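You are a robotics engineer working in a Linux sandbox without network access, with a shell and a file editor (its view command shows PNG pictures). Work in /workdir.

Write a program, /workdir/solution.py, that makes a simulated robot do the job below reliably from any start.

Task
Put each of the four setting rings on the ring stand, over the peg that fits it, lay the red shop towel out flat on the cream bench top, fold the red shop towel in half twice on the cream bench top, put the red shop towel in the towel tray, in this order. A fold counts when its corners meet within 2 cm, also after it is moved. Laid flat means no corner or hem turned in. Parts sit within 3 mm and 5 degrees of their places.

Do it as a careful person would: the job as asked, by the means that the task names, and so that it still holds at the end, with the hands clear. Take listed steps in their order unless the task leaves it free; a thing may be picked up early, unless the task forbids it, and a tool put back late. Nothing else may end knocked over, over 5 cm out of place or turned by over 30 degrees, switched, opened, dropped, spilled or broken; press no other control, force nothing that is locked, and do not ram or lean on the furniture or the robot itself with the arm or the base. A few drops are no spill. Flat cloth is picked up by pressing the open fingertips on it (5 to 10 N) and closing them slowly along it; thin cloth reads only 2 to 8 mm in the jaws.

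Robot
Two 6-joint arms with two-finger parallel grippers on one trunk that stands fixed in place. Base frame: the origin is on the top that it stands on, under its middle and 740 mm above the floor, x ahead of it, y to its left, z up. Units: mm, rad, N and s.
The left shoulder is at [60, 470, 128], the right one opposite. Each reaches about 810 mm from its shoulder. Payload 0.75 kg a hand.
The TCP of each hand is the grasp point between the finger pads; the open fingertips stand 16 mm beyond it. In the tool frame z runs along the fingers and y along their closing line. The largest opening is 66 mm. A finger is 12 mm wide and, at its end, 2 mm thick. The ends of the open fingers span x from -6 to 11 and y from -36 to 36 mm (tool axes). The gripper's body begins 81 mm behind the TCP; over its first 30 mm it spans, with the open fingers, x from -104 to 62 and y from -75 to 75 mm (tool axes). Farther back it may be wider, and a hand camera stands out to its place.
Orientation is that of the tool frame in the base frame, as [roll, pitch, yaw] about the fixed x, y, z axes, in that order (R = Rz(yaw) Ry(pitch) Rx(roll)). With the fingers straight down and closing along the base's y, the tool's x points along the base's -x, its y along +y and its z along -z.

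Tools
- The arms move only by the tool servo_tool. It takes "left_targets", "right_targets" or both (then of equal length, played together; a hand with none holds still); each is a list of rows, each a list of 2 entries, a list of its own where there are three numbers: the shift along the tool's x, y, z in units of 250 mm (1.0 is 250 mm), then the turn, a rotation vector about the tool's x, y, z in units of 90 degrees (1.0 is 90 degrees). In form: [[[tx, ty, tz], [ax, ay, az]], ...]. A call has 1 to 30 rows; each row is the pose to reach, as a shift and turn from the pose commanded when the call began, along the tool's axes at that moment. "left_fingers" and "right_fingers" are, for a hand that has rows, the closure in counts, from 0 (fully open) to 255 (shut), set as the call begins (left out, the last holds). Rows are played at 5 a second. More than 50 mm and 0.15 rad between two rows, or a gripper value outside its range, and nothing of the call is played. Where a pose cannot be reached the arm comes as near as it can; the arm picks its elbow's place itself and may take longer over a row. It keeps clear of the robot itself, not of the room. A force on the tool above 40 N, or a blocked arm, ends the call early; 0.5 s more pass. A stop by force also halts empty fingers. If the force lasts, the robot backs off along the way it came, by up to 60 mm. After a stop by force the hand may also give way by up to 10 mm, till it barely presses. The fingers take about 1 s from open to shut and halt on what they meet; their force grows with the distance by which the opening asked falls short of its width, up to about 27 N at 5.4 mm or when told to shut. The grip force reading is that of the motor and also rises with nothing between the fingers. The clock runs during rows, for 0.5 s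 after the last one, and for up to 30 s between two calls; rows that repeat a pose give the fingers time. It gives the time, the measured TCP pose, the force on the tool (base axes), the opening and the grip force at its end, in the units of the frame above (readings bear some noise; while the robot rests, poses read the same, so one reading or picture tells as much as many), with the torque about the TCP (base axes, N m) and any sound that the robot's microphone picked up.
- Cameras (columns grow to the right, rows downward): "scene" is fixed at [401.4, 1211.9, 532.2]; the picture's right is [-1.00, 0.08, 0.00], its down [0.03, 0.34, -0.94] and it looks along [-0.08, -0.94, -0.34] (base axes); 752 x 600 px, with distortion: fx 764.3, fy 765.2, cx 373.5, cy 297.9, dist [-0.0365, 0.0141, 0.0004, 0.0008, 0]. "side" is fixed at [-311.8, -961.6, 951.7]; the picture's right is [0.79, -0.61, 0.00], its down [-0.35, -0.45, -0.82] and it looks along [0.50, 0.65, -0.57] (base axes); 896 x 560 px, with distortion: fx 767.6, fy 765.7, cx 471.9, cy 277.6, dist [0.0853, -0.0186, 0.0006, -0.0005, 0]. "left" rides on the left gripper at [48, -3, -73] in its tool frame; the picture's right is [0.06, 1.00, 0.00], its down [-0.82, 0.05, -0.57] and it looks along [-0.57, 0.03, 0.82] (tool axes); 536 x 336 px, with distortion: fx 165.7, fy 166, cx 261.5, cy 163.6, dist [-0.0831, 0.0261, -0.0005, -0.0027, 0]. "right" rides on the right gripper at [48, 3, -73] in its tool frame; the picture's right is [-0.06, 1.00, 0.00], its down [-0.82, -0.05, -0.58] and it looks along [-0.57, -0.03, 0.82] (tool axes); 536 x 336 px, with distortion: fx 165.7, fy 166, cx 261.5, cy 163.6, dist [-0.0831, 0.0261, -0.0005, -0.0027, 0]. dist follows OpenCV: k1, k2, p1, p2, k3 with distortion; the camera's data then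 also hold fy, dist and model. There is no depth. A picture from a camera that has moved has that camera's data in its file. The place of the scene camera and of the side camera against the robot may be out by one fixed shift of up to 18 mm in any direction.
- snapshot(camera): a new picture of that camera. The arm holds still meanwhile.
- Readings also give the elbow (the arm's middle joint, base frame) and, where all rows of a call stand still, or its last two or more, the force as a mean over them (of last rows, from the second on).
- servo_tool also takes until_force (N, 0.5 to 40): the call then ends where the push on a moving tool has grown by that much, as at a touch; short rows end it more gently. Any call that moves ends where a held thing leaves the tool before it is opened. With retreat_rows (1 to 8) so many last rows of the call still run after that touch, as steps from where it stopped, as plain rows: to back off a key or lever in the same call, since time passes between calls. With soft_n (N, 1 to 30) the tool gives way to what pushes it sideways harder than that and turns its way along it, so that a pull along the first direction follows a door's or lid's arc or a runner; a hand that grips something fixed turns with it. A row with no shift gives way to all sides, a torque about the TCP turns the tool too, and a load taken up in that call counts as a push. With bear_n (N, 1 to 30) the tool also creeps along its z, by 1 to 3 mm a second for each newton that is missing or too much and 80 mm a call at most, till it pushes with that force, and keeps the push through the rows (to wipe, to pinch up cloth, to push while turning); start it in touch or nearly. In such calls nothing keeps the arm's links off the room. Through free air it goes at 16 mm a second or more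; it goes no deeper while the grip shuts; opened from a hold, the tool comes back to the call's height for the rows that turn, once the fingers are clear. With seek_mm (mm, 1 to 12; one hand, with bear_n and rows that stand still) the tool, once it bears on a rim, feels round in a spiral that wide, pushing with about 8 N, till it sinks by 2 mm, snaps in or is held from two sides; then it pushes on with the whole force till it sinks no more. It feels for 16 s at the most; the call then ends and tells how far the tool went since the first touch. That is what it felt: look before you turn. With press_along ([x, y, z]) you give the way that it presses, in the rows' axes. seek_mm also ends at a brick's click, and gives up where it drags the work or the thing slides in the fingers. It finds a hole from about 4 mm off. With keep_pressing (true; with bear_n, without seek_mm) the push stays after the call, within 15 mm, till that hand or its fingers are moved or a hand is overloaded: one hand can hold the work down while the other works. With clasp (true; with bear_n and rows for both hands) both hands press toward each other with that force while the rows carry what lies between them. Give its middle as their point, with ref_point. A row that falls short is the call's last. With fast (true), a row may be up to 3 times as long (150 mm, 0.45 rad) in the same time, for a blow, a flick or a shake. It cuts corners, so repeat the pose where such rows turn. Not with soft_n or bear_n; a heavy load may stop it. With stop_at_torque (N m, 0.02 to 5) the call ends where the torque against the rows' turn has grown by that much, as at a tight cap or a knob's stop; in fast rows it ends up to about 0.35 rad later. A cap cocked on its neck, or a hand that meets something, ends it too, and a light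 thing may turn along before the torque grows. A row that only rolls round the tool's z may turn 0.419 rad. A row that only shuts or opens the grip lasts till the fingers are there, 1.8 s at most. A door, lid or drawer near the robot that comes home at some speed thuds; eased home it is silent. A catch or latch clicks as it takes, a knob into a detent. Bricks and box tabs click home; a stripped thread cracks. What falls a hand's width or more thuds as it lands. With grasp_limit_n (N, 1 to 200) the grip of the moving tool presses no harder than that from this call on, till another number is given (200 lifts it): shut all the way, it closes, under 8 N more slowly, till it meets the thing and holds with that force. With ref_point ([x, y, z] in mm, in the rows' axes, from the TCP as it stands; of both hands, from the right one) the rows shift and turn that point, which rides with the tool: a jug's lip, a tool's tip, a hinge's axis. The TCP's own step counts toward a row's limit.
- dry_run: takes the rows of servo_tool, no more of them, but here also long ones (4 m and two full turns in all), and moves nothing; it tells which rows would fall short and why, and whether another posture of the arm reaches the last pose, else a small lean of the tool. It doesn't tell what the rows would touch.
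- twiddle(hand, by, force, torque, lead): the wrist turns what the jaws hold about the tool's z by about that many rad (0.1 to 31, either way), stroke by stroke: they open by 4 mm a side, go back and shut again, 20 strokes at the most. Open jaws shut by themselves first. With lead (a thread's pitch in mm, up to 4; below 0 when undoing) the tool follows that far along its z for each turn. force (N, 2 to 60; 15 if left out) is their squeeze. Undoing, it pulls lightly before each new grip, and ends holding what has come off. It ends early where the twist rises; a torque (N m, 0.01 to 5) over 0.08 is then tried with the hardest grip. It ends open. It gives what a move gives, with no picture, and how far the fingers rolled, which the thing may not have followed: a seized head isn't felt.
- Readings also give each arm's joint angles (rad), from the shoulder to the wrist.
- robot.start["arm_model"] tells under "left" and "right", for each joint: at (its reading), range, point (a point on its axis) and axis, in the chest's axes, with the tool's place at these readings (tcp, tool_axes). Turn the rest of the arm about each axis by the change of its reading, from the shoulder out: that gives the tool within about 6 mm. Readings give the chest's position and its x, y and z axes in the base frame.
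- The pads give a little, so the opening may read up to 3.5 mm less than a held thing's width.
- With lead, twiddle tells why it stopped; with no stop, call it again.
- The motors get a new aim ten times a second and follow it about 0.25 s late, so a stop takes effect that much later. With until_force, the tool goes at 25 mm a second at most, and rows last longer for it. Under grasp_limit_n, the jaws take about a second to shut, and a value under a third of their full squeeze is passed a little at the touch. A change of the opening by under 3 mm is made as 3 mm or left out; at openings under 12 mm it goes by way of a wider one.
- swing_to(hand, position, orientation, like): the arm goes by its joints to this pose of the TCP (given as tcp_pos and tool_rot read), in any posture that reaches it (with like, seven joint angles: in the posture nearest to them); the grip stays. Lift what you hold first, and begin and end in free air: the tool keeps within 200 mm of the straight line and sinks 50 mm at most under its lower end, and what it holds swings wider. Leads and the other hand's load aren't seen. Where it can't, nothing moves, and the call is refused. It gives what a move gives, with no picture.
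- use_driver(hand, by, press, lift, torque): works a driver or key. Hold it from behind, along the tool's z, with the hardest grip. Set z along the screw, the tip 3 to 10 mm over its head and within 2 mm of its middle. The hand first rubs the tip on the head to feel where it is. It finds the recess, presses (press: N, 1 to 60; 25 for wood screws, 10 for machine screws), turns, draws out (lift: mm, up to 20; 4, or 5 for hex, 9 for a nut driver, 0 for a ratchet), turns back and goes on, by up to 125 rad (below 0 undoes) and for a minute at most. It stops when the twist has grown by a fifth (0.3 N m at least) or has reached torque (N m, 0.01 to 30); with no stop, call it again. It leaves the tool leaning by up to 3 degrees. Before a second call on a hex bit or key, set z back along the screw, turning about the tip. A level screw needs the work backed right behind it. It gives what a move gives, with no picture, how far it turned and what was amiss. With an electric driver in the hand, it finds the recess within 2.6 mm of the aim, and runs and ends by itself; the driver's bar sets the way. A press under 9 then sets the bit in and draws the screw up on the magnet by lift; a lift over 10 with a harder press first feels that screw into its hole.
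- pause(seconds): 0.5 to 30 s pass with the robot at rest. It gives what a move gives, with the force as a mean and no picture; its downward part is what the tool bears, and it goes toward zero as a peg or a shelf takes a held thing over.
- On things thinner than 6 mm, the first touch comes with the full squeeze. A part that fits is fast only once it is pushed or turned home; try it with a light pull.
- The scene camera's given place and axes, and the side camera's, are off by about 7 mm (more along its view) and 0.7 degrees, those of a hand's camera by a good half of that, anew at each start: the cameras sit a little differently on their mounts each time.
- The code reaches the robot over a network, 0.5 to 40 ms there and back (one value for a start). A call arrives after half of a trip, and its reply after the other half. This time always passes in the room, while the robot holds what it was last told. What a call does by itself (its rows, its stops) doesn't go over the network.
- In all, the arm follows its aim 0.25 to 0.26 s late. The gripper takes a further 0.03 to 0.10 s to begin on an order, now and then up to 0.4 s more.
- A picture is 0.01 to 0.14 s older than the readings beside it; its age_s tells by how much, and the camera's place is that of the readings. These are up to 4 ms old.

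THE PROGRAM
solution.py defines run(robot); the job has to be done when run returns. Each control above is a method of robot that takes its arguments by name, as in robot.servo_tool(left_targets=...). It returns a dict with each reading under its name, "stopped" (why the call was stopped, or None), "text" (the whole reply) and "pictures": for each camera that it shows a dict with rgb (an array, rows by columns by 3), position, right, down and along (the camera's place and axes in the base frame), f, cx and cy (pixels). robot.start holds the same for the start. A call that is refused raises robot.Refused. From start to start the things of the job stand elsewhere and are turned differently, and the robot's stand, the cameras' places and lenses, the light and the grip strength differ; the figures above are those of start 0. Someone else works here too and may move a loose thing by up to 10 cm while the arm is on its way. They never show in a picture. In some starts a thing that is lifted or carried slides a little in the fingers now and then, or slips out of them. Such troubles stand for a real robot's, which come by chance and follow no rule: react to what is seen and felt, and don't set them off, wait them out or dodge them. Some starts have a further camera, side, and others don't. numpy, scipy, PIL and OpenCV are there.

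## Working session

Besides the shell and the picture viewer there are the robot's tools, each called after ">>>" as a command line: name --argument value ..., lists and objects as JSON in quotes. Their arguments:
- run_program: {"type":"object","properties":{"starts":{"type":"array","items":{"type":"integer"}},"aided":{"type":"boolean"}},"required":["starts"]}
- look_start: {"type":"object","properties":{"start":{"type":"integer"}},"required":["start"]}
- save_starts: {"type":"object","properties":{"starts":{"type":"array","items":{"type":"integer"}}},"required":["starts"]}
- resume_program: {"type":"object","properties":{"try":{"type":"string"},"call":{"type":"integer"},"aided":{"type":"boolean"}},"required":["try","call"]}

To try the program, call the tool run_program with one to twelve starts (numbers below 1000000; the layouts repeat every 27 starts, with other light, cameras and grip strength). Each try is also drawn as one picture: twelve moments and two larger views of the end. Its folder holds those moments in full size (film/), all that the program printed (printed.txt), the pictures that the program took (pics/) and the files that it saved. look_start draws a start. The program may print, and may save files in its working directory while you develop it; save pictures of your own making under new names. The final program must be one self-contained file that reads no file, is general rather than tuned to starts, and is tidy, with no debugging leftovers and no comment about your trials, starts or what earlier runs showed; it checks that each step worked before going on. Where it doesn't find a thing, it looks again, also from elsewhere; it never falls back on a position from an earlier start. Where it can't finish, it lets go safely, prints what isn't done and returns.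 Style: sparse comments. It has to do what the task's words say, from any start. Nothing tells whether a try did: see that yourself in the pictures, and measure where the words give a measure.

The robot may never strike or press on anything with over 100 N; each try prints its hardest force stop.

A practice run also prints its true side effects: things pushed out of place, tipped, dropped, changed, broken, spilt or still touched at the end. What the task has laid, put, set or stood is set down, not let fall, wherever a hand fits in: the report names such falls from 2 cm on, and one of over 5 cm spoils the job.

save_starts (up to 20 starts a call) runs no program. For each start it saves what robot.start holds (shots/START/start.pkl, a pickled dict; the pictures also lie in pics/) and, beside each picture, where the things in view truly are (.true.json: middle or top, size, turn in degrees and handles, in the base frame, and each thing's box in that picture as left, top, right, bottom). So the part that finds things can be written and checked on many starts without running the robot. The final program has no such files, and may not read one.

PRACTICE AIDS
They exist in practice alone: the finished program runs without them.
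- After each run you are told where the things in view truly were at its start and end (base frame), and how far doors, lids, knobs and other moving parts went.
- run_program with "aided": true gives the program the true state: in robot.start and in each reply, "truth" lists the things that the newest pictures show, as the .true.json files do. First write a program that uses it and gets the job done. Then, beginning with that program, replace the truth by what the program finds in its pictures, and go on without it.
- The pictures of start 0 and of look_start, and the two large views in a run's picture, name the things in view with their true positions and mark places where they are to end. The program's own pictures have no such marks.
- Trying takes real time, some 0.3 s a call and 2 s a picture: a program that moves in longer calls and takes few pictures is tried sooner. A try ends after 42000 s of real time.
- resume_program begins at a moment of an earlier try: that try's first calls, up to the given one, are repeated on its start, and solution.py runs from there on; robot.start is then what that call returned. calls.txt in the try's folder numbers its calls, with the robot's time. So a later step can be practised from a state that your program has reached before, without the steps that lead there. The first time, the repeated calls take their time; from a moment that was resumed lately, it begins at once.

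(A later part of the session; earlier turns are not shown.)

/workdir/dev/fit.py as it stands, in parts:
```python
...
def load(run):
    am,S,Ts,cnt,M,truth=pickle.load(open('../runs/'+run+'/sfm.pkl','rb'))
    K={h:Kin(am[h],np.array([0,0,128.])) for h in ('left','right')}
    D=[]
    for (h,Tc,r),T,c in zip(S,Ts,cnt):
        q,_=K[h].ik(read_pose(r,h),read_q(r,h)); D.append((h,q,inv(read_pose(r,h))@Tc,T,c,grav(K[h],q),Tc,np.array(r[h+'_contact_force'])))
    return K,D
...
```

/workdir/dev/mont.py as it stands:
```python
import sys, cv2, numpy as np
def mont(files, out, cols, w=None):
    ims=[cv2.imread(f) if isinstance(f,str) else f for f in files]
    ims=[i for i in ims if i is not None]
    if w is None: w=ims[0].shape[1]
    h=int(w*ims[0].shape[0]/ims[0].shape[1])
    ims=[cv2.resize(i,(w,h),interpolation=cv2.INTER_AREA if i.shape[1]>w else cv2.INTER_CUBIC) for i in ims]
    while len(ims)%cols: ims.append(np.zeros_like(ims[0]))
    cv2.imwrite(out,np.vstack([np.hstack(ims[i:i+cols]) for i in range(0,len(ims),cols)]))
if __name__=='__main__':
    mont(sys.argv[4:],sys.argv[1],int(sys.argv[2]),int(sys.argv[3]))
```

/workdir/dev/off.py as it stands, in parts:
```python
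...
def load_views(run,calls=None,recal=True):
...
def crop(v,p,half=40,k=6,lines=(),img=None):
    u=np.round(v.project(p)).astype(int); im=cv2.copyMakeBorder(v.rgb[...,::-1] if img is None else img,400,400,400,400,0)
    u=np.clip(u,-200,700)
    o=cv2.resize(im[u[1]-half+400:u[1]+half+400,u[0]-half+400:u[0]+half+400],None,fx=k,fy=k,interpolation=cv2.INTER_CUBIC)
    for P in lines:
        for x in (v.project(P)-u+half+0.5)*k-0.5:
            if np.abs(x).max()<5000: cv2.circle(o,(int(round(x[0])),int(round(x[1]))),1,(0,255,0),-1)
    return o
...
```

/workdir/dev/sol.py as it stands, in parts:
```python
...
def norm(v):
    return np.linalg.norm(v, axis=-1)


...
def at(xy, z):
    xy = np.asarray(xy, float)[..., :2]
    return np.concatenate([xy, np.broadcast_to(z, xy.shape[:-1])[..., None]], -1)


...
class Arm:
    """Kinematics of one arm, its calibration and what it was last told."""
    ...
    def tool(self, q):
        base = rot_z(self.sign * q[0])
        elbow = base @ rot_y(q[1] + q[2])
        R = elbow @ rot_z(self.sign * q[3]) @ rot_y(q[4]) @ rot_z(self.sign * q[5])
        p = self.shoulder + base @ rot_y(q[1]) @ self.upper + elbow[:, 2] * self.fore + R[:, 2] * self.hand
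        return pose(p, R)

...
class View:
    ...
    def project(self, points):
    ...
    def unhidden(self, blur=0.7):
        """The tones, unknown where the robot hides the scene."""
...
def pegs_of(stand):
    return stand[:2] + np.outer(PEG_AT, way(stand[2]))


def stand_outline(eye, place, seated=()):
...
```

>>> run_program --starts '[0,9,21,3,14,7]' --aided true

```text
start 0: the program ran to its end; ended at 517 s after 423 calls; force stops 0; side effects: none; picture: runs/020_start0/film.png
truly, at the start (base frame, mm): ring stand middle [487.0, 239.0, 21.0], turned 158.0 degrees; tiny setting ring middle [488.0, 97.0, 8.0], turned 14.0 degrees; small setting ring middle [294.0, -151.0, 8.0], turned 102.0 degrees; middle setting ring middle [648.0, -409.0, 8.0], turned -145.0 degrees; large setting ring middle [569.0, -43.0, 8.0], turned 83.0 degrees; red shop towel middle [337.0, 360.0, 19.0], its own corners [[314.0, 357.0, 1.0], [277.0, 303.0, 15.0], [287.0, 283.0, 11.0], [408.0, 411.0, 1.0]], 25% lying open; cream bench top top [335.0, 30.0, 0.0], turned -90.0 degrees; towel tray top [320.0, -320.0, 4.0], turned -90.0 degrees; towel tray middle [320.0, -320.0, 15.0], turned -90.0 degrees
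truly, at the end (base frame, mm): ring stand middle [482.0, 243.0, 21.0], turned 158.0 degrees; tiny setting ring middle [567.0, 207.0, 28.0], turned 21.0 degrees; small setting ring middle [519.0, 227.0, 28.0], turned 138.0 degrees; middle setting ring middle [465.0, 249.0, 28.0], turned -103.0 degrees; large setting ring middle [404.0, 275.0, 28.0], turned 127.0 degrees; red shop towel middle [337.0, 361.0, 19.0], its own corners [[314.0, 357.0, 1.0], [276.0, 303.0, 13.0], [287.0, 283.0, 10.0], [408.0, 410.0, 1.0]], 24% lying open; cream bench top top [335.0, 30.0, 0.0], turned -90.0 degrees; towel tray top [320.0, -320.0, 4.0], turned -90.0 degrees; towel tray middle [320.0, -320.0, 15.0], turned -90.0 degrees
trouble missed the small ring
trouble the small ring has slipped
trouble the middle ring doesn't go on its peg
trouble the large ring has slipped

start 9: the program ran to its end; ended at 481 s after 377 calls; force stops 0; side effects: none; picture: runs/020_start9/film.png
truly, at the start (base frame, mm): ring stand middle [608.0, 155.0, 21.0], turned 114.0 degrees; tiny setting ring middle [588.0, -255.0, 8.0], turned 43.0 degrees; small setting ring middle [675.0, -354.0, 8.0], turned -114.0 degrees; middle setting ring middle [523.0, -487.0, 8.0], turned 120.0 degrees; large setting ring middle [344.0, -44.0, 8.0], turned 178.0 degrees; red shop towel middle [306.0, 323.0, 17.0], its own corners [[290.0, 316.0, 1.0], [248.0, 265.0, 19.0], [254.0, 259.0, 17.0], [340.0, 444.0, 1.0]], 25% lying open; cream bench top top [335.0, -70.0, 0.0], turned -90.0 degrees; towel tray top [320.0, -420.0, 4.0], turned -90.0 degrees; towel tray middle [320.0, -420.0, 15.0], turned -90.0 degrees
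truly, at the end (base frame, mm): ring stand middle [608.0, 155.0, 21.0], turned 114.0 degrees; tiny setting ring middle [477.0, 120.0, 8.0], turned 115.0 degrees; small setting ring middle [675.0, -354.0, 8.0], turned -114.0 degrees; middle setting ring middle [523.0, -487.0, 8.0], turned 120.0 degrees; large setting ring middle [344.0, -44.0, 8.0], turned 178.0 degrees; red shop towel middle [306.0, 323.0, 17.0], its own corners [[290.0, 316.0, 1.0], [248.0, 265.0, 19.0], [254.0, 259.0, 17.0], [340.0, 444.0, 1.0]], 25% lying open; cream bench top top [335.0, -70.0, 0.0], turned -90.0 degrees; towel tray top [320.0, -420.0, 4.0], turned -90.0 degrees; towel tray middle [320.0, -420.0, 15.0], turned -90.0 degrees
trouble stopped in row 8 (left hand): the held thing left the tool; the commanded pose is now the measured one
trouble can't get the tiny ring over its peg
trouble can't get the tiny ring over its peg
trouble can't get the tiny ring over its peg
trouble can't get the tiny ring over its peg
trouble can't get the tiny ring over its peg
trouble can't get the tiny ring over its peg
trouble can't get the tiny ring over its peg
trouble can't get the tiny ring over its peg
trouble can't get the tiny ring over its peg
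trouble can't get the tiny ring over its peg
trouble can't get the tiny ring over its peg
trouble can't get the tiny ring over its peg

start 21: the program ran to its end; ended at 344 s after 259 calls; force stops 0; side effects: none; picture: runs/020_start21/film.png
truly, at the start (base frame, mm): ring stand middle [521.0, 284.0, 21.0], turned -60.0 degrees; tiny setting ring middle [607.0, 20.0, 8.0], turned -121.0 degrees; small setting ring middle [561.0, -173.0, 8.0], turned 176.0 degrees; middle setting ring middle [539.0, -287.0, 8.0], turned 64.0 degrees; large setting ring middle [554.0, -81.0, 8.0], turned -105.0 degrees; red shop towel middle [285.0, 348.0, 17.0], its own corners [[265.0, 345.0, 1.0], [212.0, 300.0, 18.0], [229.0, 296.0, 18.0], [356.0, 419.0, 1.0]], 26% lying open; cream bench top top [335.0, 30.0, 0.0], turned -90.0 degrees; towel tray top [320.0, -320.0, 4.0], turned -90.0 degrees; towel tray middle [320.0, -320.0, 15.0], turned -90.0 degrees
truly, at the end (base frame, mm): ring stand middle [518.0, 287.0, 21.0], turned -60.0 degrees; tiny setting ring middle [471.0, 366.0, 28.0], turned -83.0 degrees; small setting ring middle [497.0, 321.0, 28.0], turned -147.0 degrees; middle setting ring middle [526.0, 271.0, 28.0], turned 121.0 degrees; large setting ring middle [560.0, 214.0, 28.0], turned 51.0 degrees; red shop towel middle [285.0, 348.0, 17.0], its own corners [[265.0, 345.0, 1.0], [212.0, 300.0, 18.0], [229.0, 296.0, 18.0], [356.0, 419.0, 1.0]], 26% lying open; cream bench top top [335.0, 30.0, 0.0], turned -90.0 degrees; towel tray top [320.0, -320.0, 4.0], turned -90.0 degrees; towel tray middle [320.0, -320.0, 15.0], turned -90.0 degrees
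trouble the tiny ring has moved
trouble the tiny ring has slipped

start 3: the program ran to its end; ended at 518 s after 421 calls; force stops 0; side effects: none; picture: runs/020_start3/film.png
truly, at the start (base frame, mm): ring stand middle [570.0, 260.0, 21.0], turned 19.0 degrees; tiny setting ring middle [351.0, 41.0, 8.0], turned 4.0 degrees; small setting ring middle [543.0, -434.0, 8.0], turned 14.0 degrees; middle setting ring middle [579.0, -7.0, 8.0], turned 16.0 degrees; large setting ring middle [450.0, 118.0, 8.0], turned -154.0 degrees; red shop towel middle [306.0, 360.0, 16.0], its own corners [[279.0, 352.0, 1.0], [255.0, 291.0, 19.0], [257.0, 308.0, 21.0], [370.0, 458.0, 1.0]], 26% lying open; cream bench top top [335.0, 30.0, 0.0], turned -90.0 degrees; towel tray top [320.0, -320.0, 4.0], turned -90.0 degrees; towel tray middle [320.0, -320.0, 15.0], turned -90.0 degrees
truly, at the end (base frame, mm): 
trouble stopped in row 9 (left hand): the held thing left the tool; the commanded pose is now the measured one
trouble the tiny ring doesn't go on its peg
trouble can't get the large ring over its peg
trouble can't get the large ring over its peg
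trouble can't get the large ring over its peg
trouble can't get the large ring over its peg
trouble can't get the large ring over its peg
trouble can't get the large ring over its peg
trouble stopped in row 11 (left hand): the held thing left the tool; the commanded pose is now the measured one

start 14: the program ran to its end; ended at 232 s after 225 calls; force stops 0; side effects: none; picture: runs/020_start14/film.png
truly, at the start (base frame, mm): ring stand middle [573.0, 317.0, 21.0], turned -172.0 degrees; tiny setting ring middle [362.0, -146.0, 8.0], turned 79.0 degrees; small setting ring middle [640.0, -104.0, 8.0], turned 159.0 degrees; middle setting ring middle [424.0, -32.0, 8.0], turned -3.0 degrees; large setting ring middle [457.0, 54.0, 8.0], turned -129.0 degrees; red shop towel middle [324.0, 411.0, 18.0], its own corners [[305.0, 405.0, 1.0], [264.0, 354.0, 17.0], [282.0, 340.0, 18.0], [361.0, 525.0, 1.0]], 25% lying open; cream bench top top [335.0, 30.0, 0.0], turned -90.0 degrees; towel tray top [320.0, -320.0, 4.0], turned -90.0 degrees; towel tray middle [320.0, -320.0, 15.0], turned -90.0 degrees
truly, at the end (base frame, mm): ring stand middle [573.0, 317.0, 21.0], turned -172.0 degrees; tiny setting ring middle [457.0, 251.0, 17.0], turned 138.0 degrees; small setting ring middle [640.0, -104.0, 8.0], turned 159.0 degrees; middle setting ring middle [424.0, -32.0, 8.0], turned -3.0 degrees; large setting ring middle [457.0, 54.0, 8.0], turned -129.0 degrees; red shop towel middle [324.0, 411.0, 18.0], its own corners [[305.0, 405.0, 1.0], [264.0, 354.0, 17.0], [282.0, 340.0, 18.0], [361.0, 525.0, 1.0]], 25% lying open; cream bench top top [335.0, 30.0, 0.0], turned -90.0 degrees; towel tray top [320.0, -320.0, 4.0], turned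 -90.0 degrees; towel tray middle [320.0, -320.0, 15.0], turned -90.0 degrees
trouble can't get the tiny ring over its peg
trouble the tiny ring is not where it was
trouble the tiny ring is not where it was
trouble the tiny ring is not where it was
trouble the tiny ring is not where it was
trouble the tiny ring is not where it was
trouble the tiny ring is not where it was
trouble the tiny ring is not where it was
trouble the tiny ring is not where it was
trouble the tiny ring is not where it was
trouble the tiny ring is not where it was
trouble the tiny ring is not where it was
trouble the tiny ring is not where it was

start 7: the program ran to its end; ended at 188 s after 185 calls; force stops 0; side effects: none; picture: runs/020_start7/film.png
truly, at the start (base frame, mm): ring stand middle [527.0, 318.0, 21.0], turned 86.0 degrees; tiny setting ring middle [417.0, 4.0, 8.0], turned 16.0 degrees; small setting ring middle [631.0, -111.0, 8.0], turned 122.0 degrees; middle setting ring middle [618.0, -465.0, 8.0], turned -24.0 degrees; large setting ring middle [552.0, -157.0, 8.0], turned 102.0 degrees; red shop towel middle [273.0, 329.0, 19.0], its own corners [[255.0, 321.0, 1.0], [223.0, 259.0, 10.0], [207.0, 273.0, 7.0], [371.0, 427.0, 4.0]], 22% lying open; cream bench top top [335.0, 30.0, 0.0], turned -90.0 degrees; towel tray top [320.0, -320.0, 4.0], turned -90.0 degrees; towel tray middle [320.0, -320.0, 15.0], turned -90.0 degrees
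truly, at the end (base frame, mm): ring stand middle [526.0, 318.0, 21.0], turned 86.0 degrees; tiny setting ring middle [520.0, 226.0, 28.0], turned 4.0 degrees; small setting ring middle [681.0, -46.0, 8.0], turned 122.0 degrees; middle setting ring middle [618.0, -465.0, 8.0], turned -24.0 degrees; large setting ring middle [552.0, -157.0, 8.0], turned 102.0 degrees; red shop towel middle [273.0, 329.0, 19.0], its own corners [[255.0, 321.0, 1.0], [223.0, 259.0, 10.0], [207.0, 273.0, 7.0], [371.0, 427.0, 4.0]], 22% lying open; cream bench top top [335.0, 30.0, 0.0], turned -90.0 degrees; towel tray top [320.0, -320.0, 4.0], turned -90.0 degrees; towel tray middle [320.0, -320.0, 15.0], turned -90.0 degrees
trouble can't get the tiny ring over its peg
trouble the small ring has moved
trouble the small ring or its peg is out of reach
trouble the small ring or its peg is out of reach
trouble the small ring or its peg is out of reach
trouble the small ring or its peg is out of reach
trouble the small ring or its peg is out of reach
trouble the small ring or its peg is out of reach
trouble the small ring or its peg is out of reach
trouble the small ring or its peg is out of reach
trouble the small ring or its peg is out of reach
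trouble the small ring or its peg is out of reach
trouble the small ring or its peg is out of reach
```

```bash
cd /workdir/runs; sed -n '12,$p' 020_start0/log.txt | grep -v 'ring at' | cut -c1-130 | head -150
```

```text
[66 73s] checkpoint 66
[70 91s] pick tiny left lean 15.00 share 0.99 shift [-0.42  0.88  0.  ]
[72 94s]     creep [-0.23  2.13 -5.05] 0.67 F [ 1.7 -0.8  1.4]
[73 95s]     creep [0.79 0.28 2.43] 0.19 F [ 1.3 -1.4  1.6]
[74 96s]     creep [ 0.25 -0.45  0.34] 0.27 F [ 1.  -1.1  1.9]
[74 96s]   at ring [-0.56 -0.17 -0.2 ] F [ 1.  -1.1  1.9]
[75 98s]   width 31.00 D 32.00 [ 0.1  -0.02  0.67]
[77 101s]   hold 4.19 [-1.39  0.    3.31] [0.41 0.45 0.27] w 31.00
[77 101s]   stand [ 0.07  0.28 -0.  ] 0 0.00
[81 105s]   hold 4.16 [-1.39  0.    3.31] [0.29 0.46 0.18] w 31.00
[81 105s]   stand [-0.58  0.43 -0.  ] 26 0.23
[85 109s]   hold 4.17 [-1.39  0.    3.31] [0.29 0.46 0.18] w 31.00
[85 109s]   stand [0.13 0.73 0.  ] 41 0.72
[87 111s]     creep [-1.37  0.66 -4.91] 0.74 F [ 7.9 -4.6 -1.2]
[88 112s]     creep [ 0.68 -0.86  1.53] 0.44 F [ 7.9 -4.1 -1.4]
[89 113s]     creep [-0.06  0.42 -5.28] 0.50 F [0.8 0.7 1.4]
[90 114s]     creep [ 0.3  -0.43  3.97] 0.21 F [-1.9  1.2  8.4]
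[90 114s]   pressed [ 0.3  -0.43 18.97] [-1.9  1.2  8.4]
[93 117s]   hold 4.03 [-1.39  0.    3.31] [-0.35  0.49 -0.28] w 31.00
[93 117s]   stand [-0.78  0.44  0.  ] 0 0.00
[97 121s]   hold 3.58 [-1.39  0.    3.31] [ 0.03  0.47 -0.01] w 31.00
[97 121s]   stand [-0.18  0.3  -0.  ] 26 0.24
[101 125s]   hold 3.59 [-1.39  0.    3.31] [-0.34  0.65 -0.29] w 31.00
[101 125s]   stand [-0.18  0.34 -0.  ] 42 0.75
[103 127s]     creep [-0.67  0.27 -3.44] 0.39 F [ 2.  -0.5  1.8]
[104 128s]     creep [-0.65  0.57 -0.65] 0.36 F [ 1.  -0.7  1.7]
[105 129s]     creep [ 0.14  0.24 -0.92] 0.12 F [-0.2 -0.2  1.7]
[106 130s]     creep [ 0.23 -0.2   0.09] 0.28 F [ 0.2 -0.4  1.3]
[107 132s]   pressed [ 0.53 -0.04  8.63] [-0.65  0.47  4.47]
[111 135s]   hold 4.08 [-1.39  0.    3.31] [0.55 0.6  0.36] w 30.80
[111 135s]   stand [ 0.11  0.2  -0.  ] 0 0.00
[115 139s]   hold 4.06 [-1.39  0.    3.31] [0.42 0.6  0.26] w 30.80
[115 139s]   stand [-0.5 -0.2 -0. ] 27 0.24
[119 144s]   hold 4.13 [-1.39  0.    3.31] [0.42 0.6  0.26] w 30.80
[119 144s]   stand [0.4  0.05 0.  ] 42 0.72
[121 146s]     creep [-0.88  1.21 -3.39] 0.53 F [ 0.8 -0.7  1.3]
[122 147s]     creep [-0.14 -0.64 -0.76] 0.26 F [ 1.  -1.   1.2]
[123 148s]     creep [-0.14 -0.65  0.08] 0.12 F [ 1.1 -1.4  0.3]
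[124 149s]     creep [-0.11  0.04  0.11] 0.37 F [ 3.  -1.3  1. ]
[125 150s]   pressed [-0.2   0.02  0.16] [ 1.8  -0.86  1.21]
[128 153s]   truth tiny [-0.3  -0.54  0.  ] tilt 0 stand [486.0, 240.0, 21.0] 158.00
[135 163s] pick small right lean 0.00 share 0.85 shift [-0.46 -0.34  0.  ]
[137 166s]     creep [-0.2   0.21 -0.25] 0.05 F [0.6 0.7 2.2]
[138 167s]     creep [-0.08  0.32 -0.33] 0.14 F [0.7 1.4 1.9]
[139 168s]     creep [-0.2  0.   0.5] 0.12 F [-0.4  0.8  2.7]
[139 168s]   at ring [ 0.02  0.2  -0.5 ] F [-0.4  0.8  2.7]
[140 170s]   width 36.30 D 38.00 [0.53 0.36 0.29]
[143 175s]   set down [ 0.23  1.05 -0.17]
[146 178s]   truth small [-200.09 -213.02  -20.  ] tilt 0 stand [486.0, 240.0, 21.0] 158.00
[153 191s] pick small left lean 0.00 share 0.97 shift [-0.47  0.76  0.  ]
[155 193s]     creep [-0.3   0.21 -1.82] 0.20 F [ 0.1 -0.7  1.4]
[156 194s]     creep [ 0.42  0.69 -0.54] 0.27 F [ 0.5 -2.1  2.3]
[157 195s]     creep [1.8  0.42 0.12] 0.35 F [ 1.4 -1.   0.9]
[157 195s]   at ring [-0.52  1.77 -0.12] F [ 1.4 -1.   0.9]
[158 197s]   width 0.00 D 38.00 [0.16 0.99 1.48]
[159 199s] TROUBLE missed the small ring
[162 199s]   truth small [-252.09 -150.02  -20.  ] tilt 0 stand [486.0, 240.0, 21.0] 158.00
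[166 204s] pick small left lean 0.00 share 0.99 shift [-0.91  0.56  0.  ]
[168 207s]     creep [ 0.16  0.5  -0.78] 0.41 F [ 0.7 -0.6  2.1]
[169 208s]     creep [-0.74  0.21  0.  ] 0.17 F [ 0.1 -1.6  1.1]
[170 209s]     creep [ 0.15 -0.42 -0.86] 0.33 F [ 1.4 -1.1  1.5]
[170 209s]   at ring [-0.44 -0.07  0.86] F [ 1.4 -1.1  1.5]
[171 211s]   width 36.90 D 38.00 [-0.23  0.95  1.58]
[173 215s]   hold 3.56 [ 0.23 -0.    0.92] [0.64 0.42 0.43] w 36.90
[173 215s]   stand [-0.59  0.06  0.  ] 67 0.99
[175 218s]     creep [ 1.21 -0.17  3.32] 0.21 F [ 5.6 -3.6 -0.4]
[176 219s]     creep [-1.53  0.77 -8.19] 0.52 F [ 1.7 -0.2  1.5]
[177 220s]     creep [ 1.18  1.03 -1.21] 0.40 F [ 3.6 -1.4 -2.1]
[178 221s]     creep [1.98 0.89 5.56] 0.53 F [ 1.3 -0.3 11.9]
[178 221s]   pressed [ 1.98  0.89 20.56] [ 1.3 -0.3 11.9]
[181 224s]   hold 1.79 [ 0.23 -0.    0.92] [-0.1   0.31 -0.09] w 36.10
[181 224s] TROUBLE the small ring has slipped
[184 224s]   truth small [28.91  1.98 64.  ] tilt 13 stand [486.0, 240.0, 21.0] 158.00
[187 229s]   set down [ 0.15 -0.7  -2.29]
[195 238s] pick small left lean 0.00 share 0.96 shift [ 0.05 -0.21  0.  ]
[197 240s]     creep [-1.03 -0.45 -3.02] 0.15 F [ 0.9 -0.8  1.3]
[198 242s]     creep [-0.32  0.15  0.45] 0.27 F [ 0.5 -0.1  1.8]
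[199 243s]     creep [ 1.09 -0.   -0.6 ] 0.23 F [ 1.7 -0.5  2.1]
[199 243s]   at ring [-1.05  0.28  0.6 ] F [ 1.7 -0.5  2.1]
[200 244s]   width 36.10 D 38.00 [-1.03  0.38  0.69]
[202 247s]   hold 3.29 [ 1.03 -0.    1.8 ] [0.4  0.43 0.25] w 36.10
[202 247s]   stand [0.13 0.23 0.  ] 65 0.97
[204 249s]     creep [ 0.02 -0.1  -3.65] 0.31 F [ 1.9 -0.8  0.8]
[205 250s]     creep [-0.85  0.42 -0.37] 0.41 F [ 6.8 -2.6 -1.1]
[206 251s]     creep [-0.74  0.28 -1.7 ] 0.24 F [0.2 0.4 0.9]
[207 252s]     creep [-0.36 -0.44  4.08] 0.18 F [-1.4 -0.3  6.4]
[207 252s]   pressed [-0.36 -0.44 19.08] [-1.4 -0.3  6.4]
[210 255s]   hold 3.19 [ 1.03 -0.    1.8 ] [0.14 0.3  0.08] w 36.10
[210 255s]   stand [ 0.25 -0.22  0.  ] 67 0.99
[212 258s]     creep [ 0.32 -0.22  2.79] 0.17 F [ 6.9 -2.5 -0.3]
[213 259s]     creep [-0.4   1.53 -5.55] 0.78 F [ 0.  -0.6  0. ]
[214 260s]     creep [ 1.    1.46 -1.86] 0.27 F [ 6.8 -3.9 -0.9]
[215 261s]     creep [-0.72 -0.05  0.17] 0.21 F [ 2.  -0.6  0.4]
[216 262s]   pressed [-0.79  0.23 -0.32] [ 1.06 -0.32  1.15]
[219 265s]   truth small [-0.09 -0.02  0.  ] tilt 0 stand [486.0, 240.0, 21.0] 158.00
[226 276s] pick middle right lean 5.00 share 0.96 shift [ 0.85 -0.21  0.  ]
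[228 278s]     creep [-1.09  0.06 -1.06] 0.32 F [9.8 1.  0.4]
[229 279s]     creep [-0.48 -0.67 -2.6 ] 0.33 F [1.8 0.9 2. ]
[230 280s]     creep [-1.58  0.25 -3.2 ] 0.71 F [-4.4 -0.7  1. ]
[230 280s]   at ring [0.99 1.44 3.12] F [-4.4 -0.7  1. ]
[231 282s]   width 44.70 D 46.00 [0.28 0.63 3.95]
[234 290s]   set down [0.65 0.83 2.23]
[237 293s]   truth middle [-146.31 -236.74  -20.  ] tilt 0 stand [486.0, 240.0, 21.0] 158.00
[244 306s] pick middle left lean 0.00 share 0.95 shift [-0.03  0.58  0.  ]
[246 308s]     creep [-0.28  0.6  -1.83] 0.43 F [ 0.9 -1.   1.8]
[247 309s]     creep [ 0.21  0.17 -0.01] 0.23 F [ 0.6 -1.3  1.2]
[248 310s]     creep [-0.52 -0.14 -1.01] 0.06 F [ 1.1 -1.1  1.7]
[248 310s]   at ring [ 0.14 -0.52  1.01] F [ 1.1 -1.1  1.7]
[249 312s]   width 44.40 D 46.00 [ 0.03 -0.35  1.31]
[251 316s]   hold 2.67 [-0.03  0.    1.19] [0.38 0.13 0.27] w 44.40
[251 316s]   stand [-0.29 -0.1  -0.  ] 51 0.76
[253 318s]     creep [ 0.04 -0.59 -2.29] 0.21 F [ 1.6 -0.8  0.6]
[254 319s]     creep [-0.95 -0.58 -0.3 ] 0.19 F [ 1.7 -0.8 -0.5]
[255 320s]     creep [-0.61  0.33 -0.03] 0.24 F [ 1.9 -0.4  0. ]
[256 321s]     creep [-0.11 -0.28  4.08] 0.24 F [-3.6  0.1  9.7]
[256 321s]   pressed [-0.11 -0.28 19.08] [-3.6  0.1  9.7]
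[259 324s]   hold 2.14 [-0.03  0.    1.19] [0.51 0.28 0.35] w 44.20
[259 324s]   stand [-0.52  0.53 -0.  ] 50 0.76
[261 326s]     creep [ 0.04  0.26 -2.71] 0.36 F [ 1.2 -1.2  1. ]
[262 328s]     creep [-0.12  1.17 -1.07] 0.12 F [ 2.1 -0.8  0.1]
[263 328s]     creep [0.26 0.44 1.53] 0.14 F [ 1.1 -0.9  0.6]
[264 330s]     creep [ 0.04 -0.39  3.83] 0.22 F [ 0.   1.5 13.3]
[264 330s]   pressed [ 0.04 -0.39 18.83] [ 0.   1.5 13.3]
[267 333s]   hold 2.04 [-0.03  0.    1.19] [0.39 0.28 0.26] w 44.20
[267 333s]   stand [ 0.27 -0.23  0.  ] 50 0.75
[269 335s]     creep [-0.67  0.87 -2.24] 0.47 F [ 1.3 -0.4  0.5]
[270 336s]     creep [ 0.91 -0.08 -0.39] 0.23 F [0.8 0.3 0.8]
[271 337s]     creep [-0.79 -0.21 -0.64] 0.38 F [ 1.6 -0.8  0.3]
[272 338s]     creep [ 0.31 -0.51 -0.12] 0.18 F [ 0.6 -0.5 -0.8]
[273 340s]   pressed [ 0.21 -0.61 14.18] [-2.46  1.03  8.85]
[277 344s]   hold 2.18 [-0.03  0.    1.19] [0.4  0.43 0.26] w 44.10
[277 344s]   stand [-1.3   0.93 -0.  ] 42 0.74
[279 346s]     creep [-0.47  0.56 -2.08] 0.14 F [ 1.5 -0.7 -0.3]
[280 347s]     creep [0.62 0.02 0.41] 0.19 F [ 1.1 -0.3  0.3]
[281 348s]     creep [-0.85  0.54 -1.43] 0.25 F [ 1.4  0.  -0.2]
[282 349s]     creep [0.24 0.02 5.18] 0.14 F [-2.   1.6  5.5]
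[282 349s]   pressed [ 0.24  0.02 20.18] [-2.   1.6  5.5]
[285 352s]   hold 2.15 [-0.03  0.    1.19] [0.39 0.28 0.26] w 44.10
[285 352s]   stand [-0.29 -0.02  0.  ] 49 0.77
[287 354s]     creep [-0.98  0.41 -3.54] 0.48 F [ 1.6 -0.1  0. ]
[288 355s]     creep [ 0.31 -0.33  0.21] 0.13 F [ 0.4 -0.3  0.7]
[289 356s]     creep [0.34 0.37 0.3 ] 0.23 F [ 1.  -0.5 -0.8]
[290 358s]     creep [ 0.21 -1.43  4.23] 0.48 F [-1.7  0.7  7.5]
[290 358s]   pressed [ 0.21 -1.43 19.23] [-1.7  0.7  7.5]
[293 361s]   hold 2.02 [-0.03  0.    1.19] [0.39 0.28 0.26] w 44.10
[293 361s]   stand [ 0.08  0.09 -0.  ] 50 0.76
[295 363s]     creep [-0.2  -0.03 -3.42] 0.35 F [ 1.2 -1.4 -0.3]
[296 364s]     creep [-1.07  0.48 -3.22] 0.24 F [ 1.4 -0.8 -0.4]
[297 365s]     creep [-0.88  0.26  2.3 ] 0.12 F [-1.8  1.  -0.2]
[298 366s]     creep [ 1.71 -0.61  5.84] 0.30 F [0.8 2.5 5.4]
```

```bash
cd /workdir/runs; grep -h "  stand" 020_start9/log.txt | head -4; grep -h "  stand" 020_start3/log.txt | tail -6; grep -h "  stand\|TROU" 020_start14/log.txt | head -5;  cd ../dev; cat > t11.py <<'E'
from off import *
import re
ims=[]
for run,ks in (('020_start0',(0,1,2)),('020_start9',(0,1)),('020_start3',(-6,-5)),('020_start14',(0,))):
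    L=[l for l in open('/workdir/runs/'+run+'/log.txt') if '  stand [' in l and 'truth' not in l]
    calls=[int(L[k].split()[0][1:]) for k in ks]; W=pickle.load(open('/workdir/runs/'+run+'/ck_66.pkl','rb'))['extra']['world']
    for v in load_views(run,calls):
        im=v.rgb[...,::-1].copy(); m=np.isnan(v.unhidden(0.6)[...,0]); print(run,v.call,v.bench,v.tool[:3,3])
        c,_=cv2.findContours(m.astype(np.uint8),cv2.RETR_LIST,cv2.CHAIN_APPROX_NONE); cv2.drawContours(im,c,-1,(0,0,255),1)
        for x in v.project(stand_outline(v.eye,W['stand'])[0]): cv2.circle(im,(int(x[0]),int(x[1])),1,(0,255,0),-1)
        ims.append(im)
mont(ims,'/tmp/m.png',3,536)
E
python3 t11.py
```

```text
[110 153s]   stand [1.82 0.35 0.01] 14 0.24
[133 181s]   stand [2.01 0.2  0.01] 12 0.21
[156 209s]   stand [1.5  0.12 0.01] 15 0.25
[179 238s]   stand [1.53 0.23 0.01] 17 0.29
[277 358s]   stand [-0.03  1.21 -0.  ] 0 0.00
[300 384s]   stand [-0.07  1.36 -0.  ] 0 0.00
[323 410s]   stand [ 0.05  1.86 -0.01] 0 0.00
[346 436s]   stand [-0.1   1.54 -0.  ] 0 0.00
[369 461s]   stand [-0.02  1.76 -0.  ] 0 0.00
[392 487s]   stand [-0.11  1.43 -0.  ] 0 0.00
[95 133s]   stand [ 0.23  0.94 -0.01] 34 0.56
[99 137s]   stand [-0.04 -0.5  -0.01] 34 0.53
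[103 142s]   stand [0.46 0.81 0.  ] 26 0.44
[105 143s] TROUBLE can't get the tiny ring over its peg
[121 160s] TROUBLE the tiny ring is not where it was
020_start0 77 [ 4.83  0.03 -0.13] [586.21 187.54  97.75]
020_start0 81 [ 4.92  0.03 -0.13] [491.74 230.81  98.02]
020_start0 85 [ 4.81  0.03 -0.13] [585.26 188.61  96.83]
020_start9 110 [ 4.94  0.03 -0.09] [640.14  85.03  92.28]
020_start9 133 [ 4.86  0.03 -0.09] [640.96  84.17  93.41]
020_start3 277 [ 4.77  0.05 -0.17] [647.36 286.74  94.93]
020_start3 300 [ 4.75  0.05 -0.17] [646.59 284.37  94.79]
020_start14 95 [ 4.82  0.07 -0.15] [665.35 333.04  94.51]
```

View /tmp/m.png

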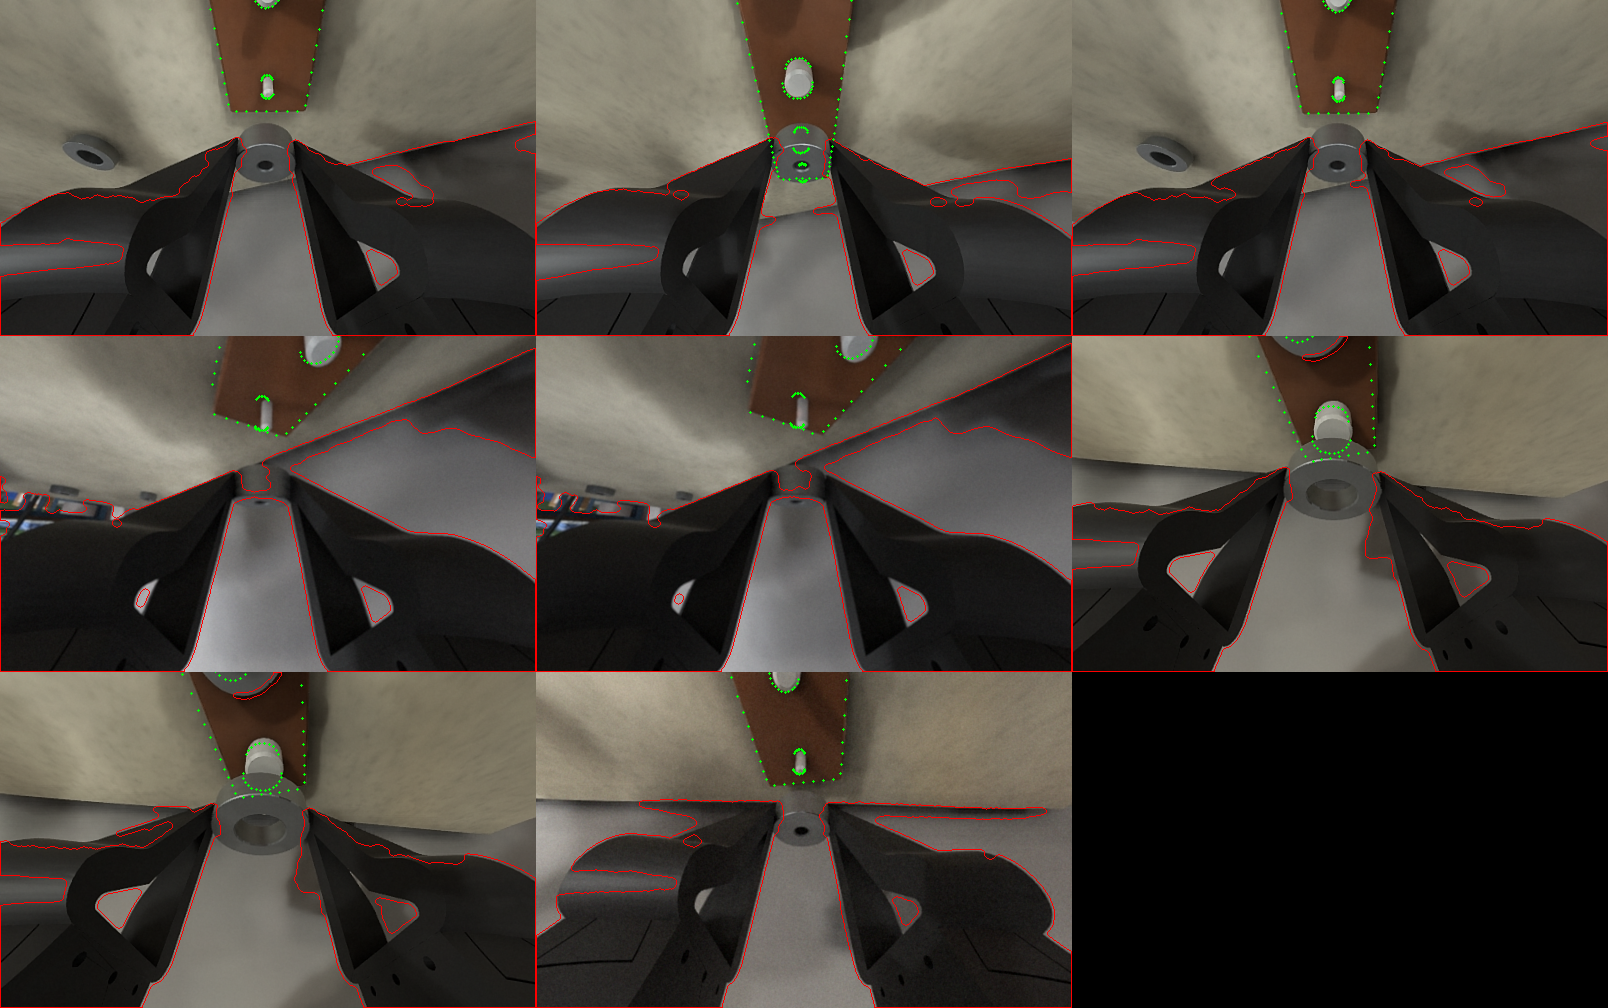

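```bash
cd /workdir/dev; cat > t11.py <<'E'
from off import *
import re
ims=[]
for run,calls,i in (('020_start0',(77,),0),('020_start0',(173,),1),('020_start0',(251,),2),('020_start3',(277,),3),('020_start9',(110,),0),('020_start0',(81,),3)):
    W=pickle.load(open('/workdir/runs/'+run+'/ck_66.pkl','rb'))['extra']['world']
    for v in load_views(run,calls):
        p=pegs_of(W['stand'])[i]; k=i
        if calls==(81,): p=pegs_of(W['stand'])[2]
        ims.append(crop(v,at(p,31),half=36,k=7))
mont(ims,'/tmp/m.png',3,504)
E
python3 t11.py
```

```text
(no output)
```

View /tmp/m.png

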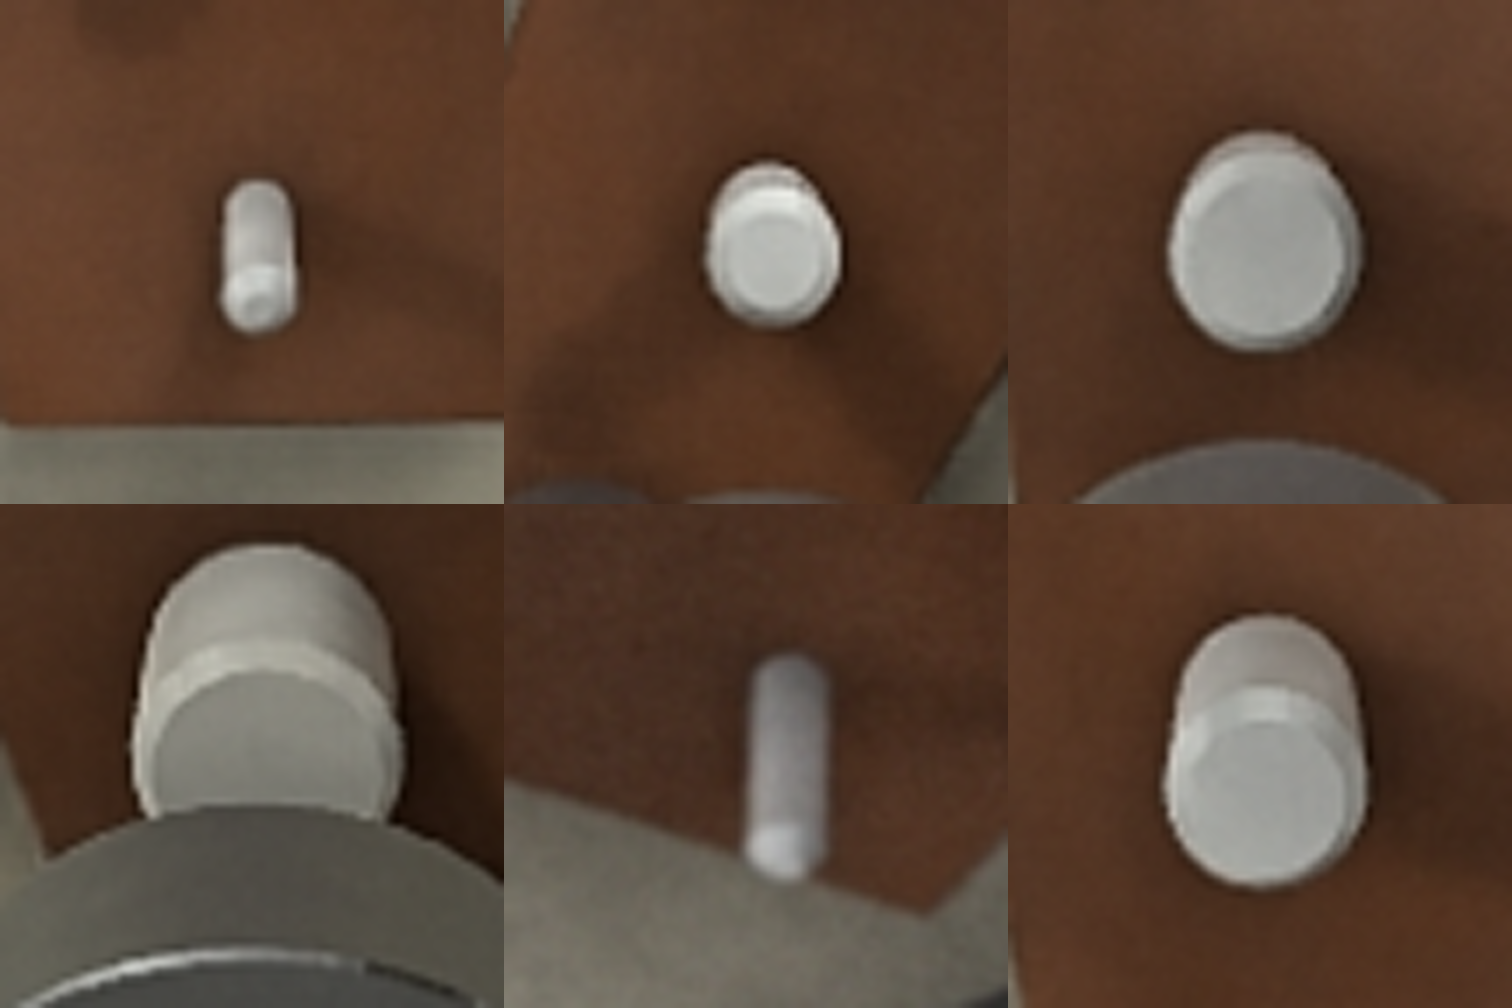

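```bash
cd /workdir/runs; sed -n '/stand \[.*34 0.56/,+14p' 020_start14/log.txt | cut -c1-150; sed -n '100,112p' 020_start14/calls.txt | cut -c1-200; python3 - <<'E'
import pickle,numpy as np,sys
sys.path.insert(0,'/workdir/dev')
from sol import *
st=pickle.load(open('/workdir/shots/0/start.pkl','rb')); a=Arm('left',st); print(a.limits,norm(a.upper),a.fore,a.hand,a.shoulder, a.upper)
E
ls 020_start14/pics | tail -5; python3 ../dev/mont.py /tmp/m.png 2 752 $(ls 020_start14/pics/*scene* | sed -n '3,4p')  $(ls 020_start14/pics/*left* | tail -2)
```

```text
[95 133s]   stand [ 0.23  0.94 -0.01] 34 0.56
[99 137s]   hold 4.26 [-1.82  0.    3.59] [-0.36  0.85 -0.28] w 30.30
[99 137s]   stand [-0.04 -0.5  -0.01] 34 0.53
[103 142s]   hold 4.64 [-1.82  0.    3.59] [-0.22  0.84 -0.19] w 30.30
[103 142s]   stand [0.46 0.81 0.  ] 26 0.44
[105 143s] TROUBLE can't get the tiny ring over its peg
[108 143s]   truth tiny [-42.1   4.2 144. ] tilt 1 stand [573.0, 317.0, 21.0] -172.00
[111 149s]   set down [ -7.     0.11 -16.73]
[117 156s] ring at [457.68 247.84  16.  ] [np.float64(0.36), np.float64(0.36), np.float64(0.0), np.float64(0.0)]
[121 160s] ring at [455.68 248.84  16.  ] [np.float64(0.44), np.float64(0.44), np.float64(0.37), np.float64(0.0)]
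[121 160s] TROUBLE the tiny ring is not where it was
[124 160s]   truth tiny [-207.1  -78.8  -11. ] tilt 46 stand [573.0, 317.0, 21.0] -172.00
[126 162s] ring at [457.68 247.84  16.  ] [np.float64(0.37), np.float64(0.33), np.float64(0.22), np.float64(0.0)]
[130 166s] ring at [455.68 247.84  16.  ] [np.float64(0.47), np.float64(0.4), np.float64(0.37), np.float64(0.22)]
[130 166s] TROUBLE the tiny ring is not where it was
100 138.5 s servo_tool
101 138.5 s snapshot
102 141.5 s servo_tool
103 141.5 s snapshot
104 143.1 s servo_tool
105 143.1 s snapshot
106 143.3 s snapshot
107 143.3 s snapshot
108 143.3 s snapshot
109 146.5 s servo_tool
110 147.6 s servo_tool
111 149.1 s servo_tool
112 150.7 s servo_tool
[[-3.05  3.05]
 [-1.82  1.22]
 [ 0.03  3.11]
 [-3.05  3.05]
 [-1.83  2.2 ]
 [-3.05  3.05]] 305.8563223247339 299.99909999865 199.71534743228924 [ 60.1 470.1 128.2] [ 59.55   0.   300.  ]
245_left.png
246_right.json
246_right.png
248_scene.json
248_scene.png
```

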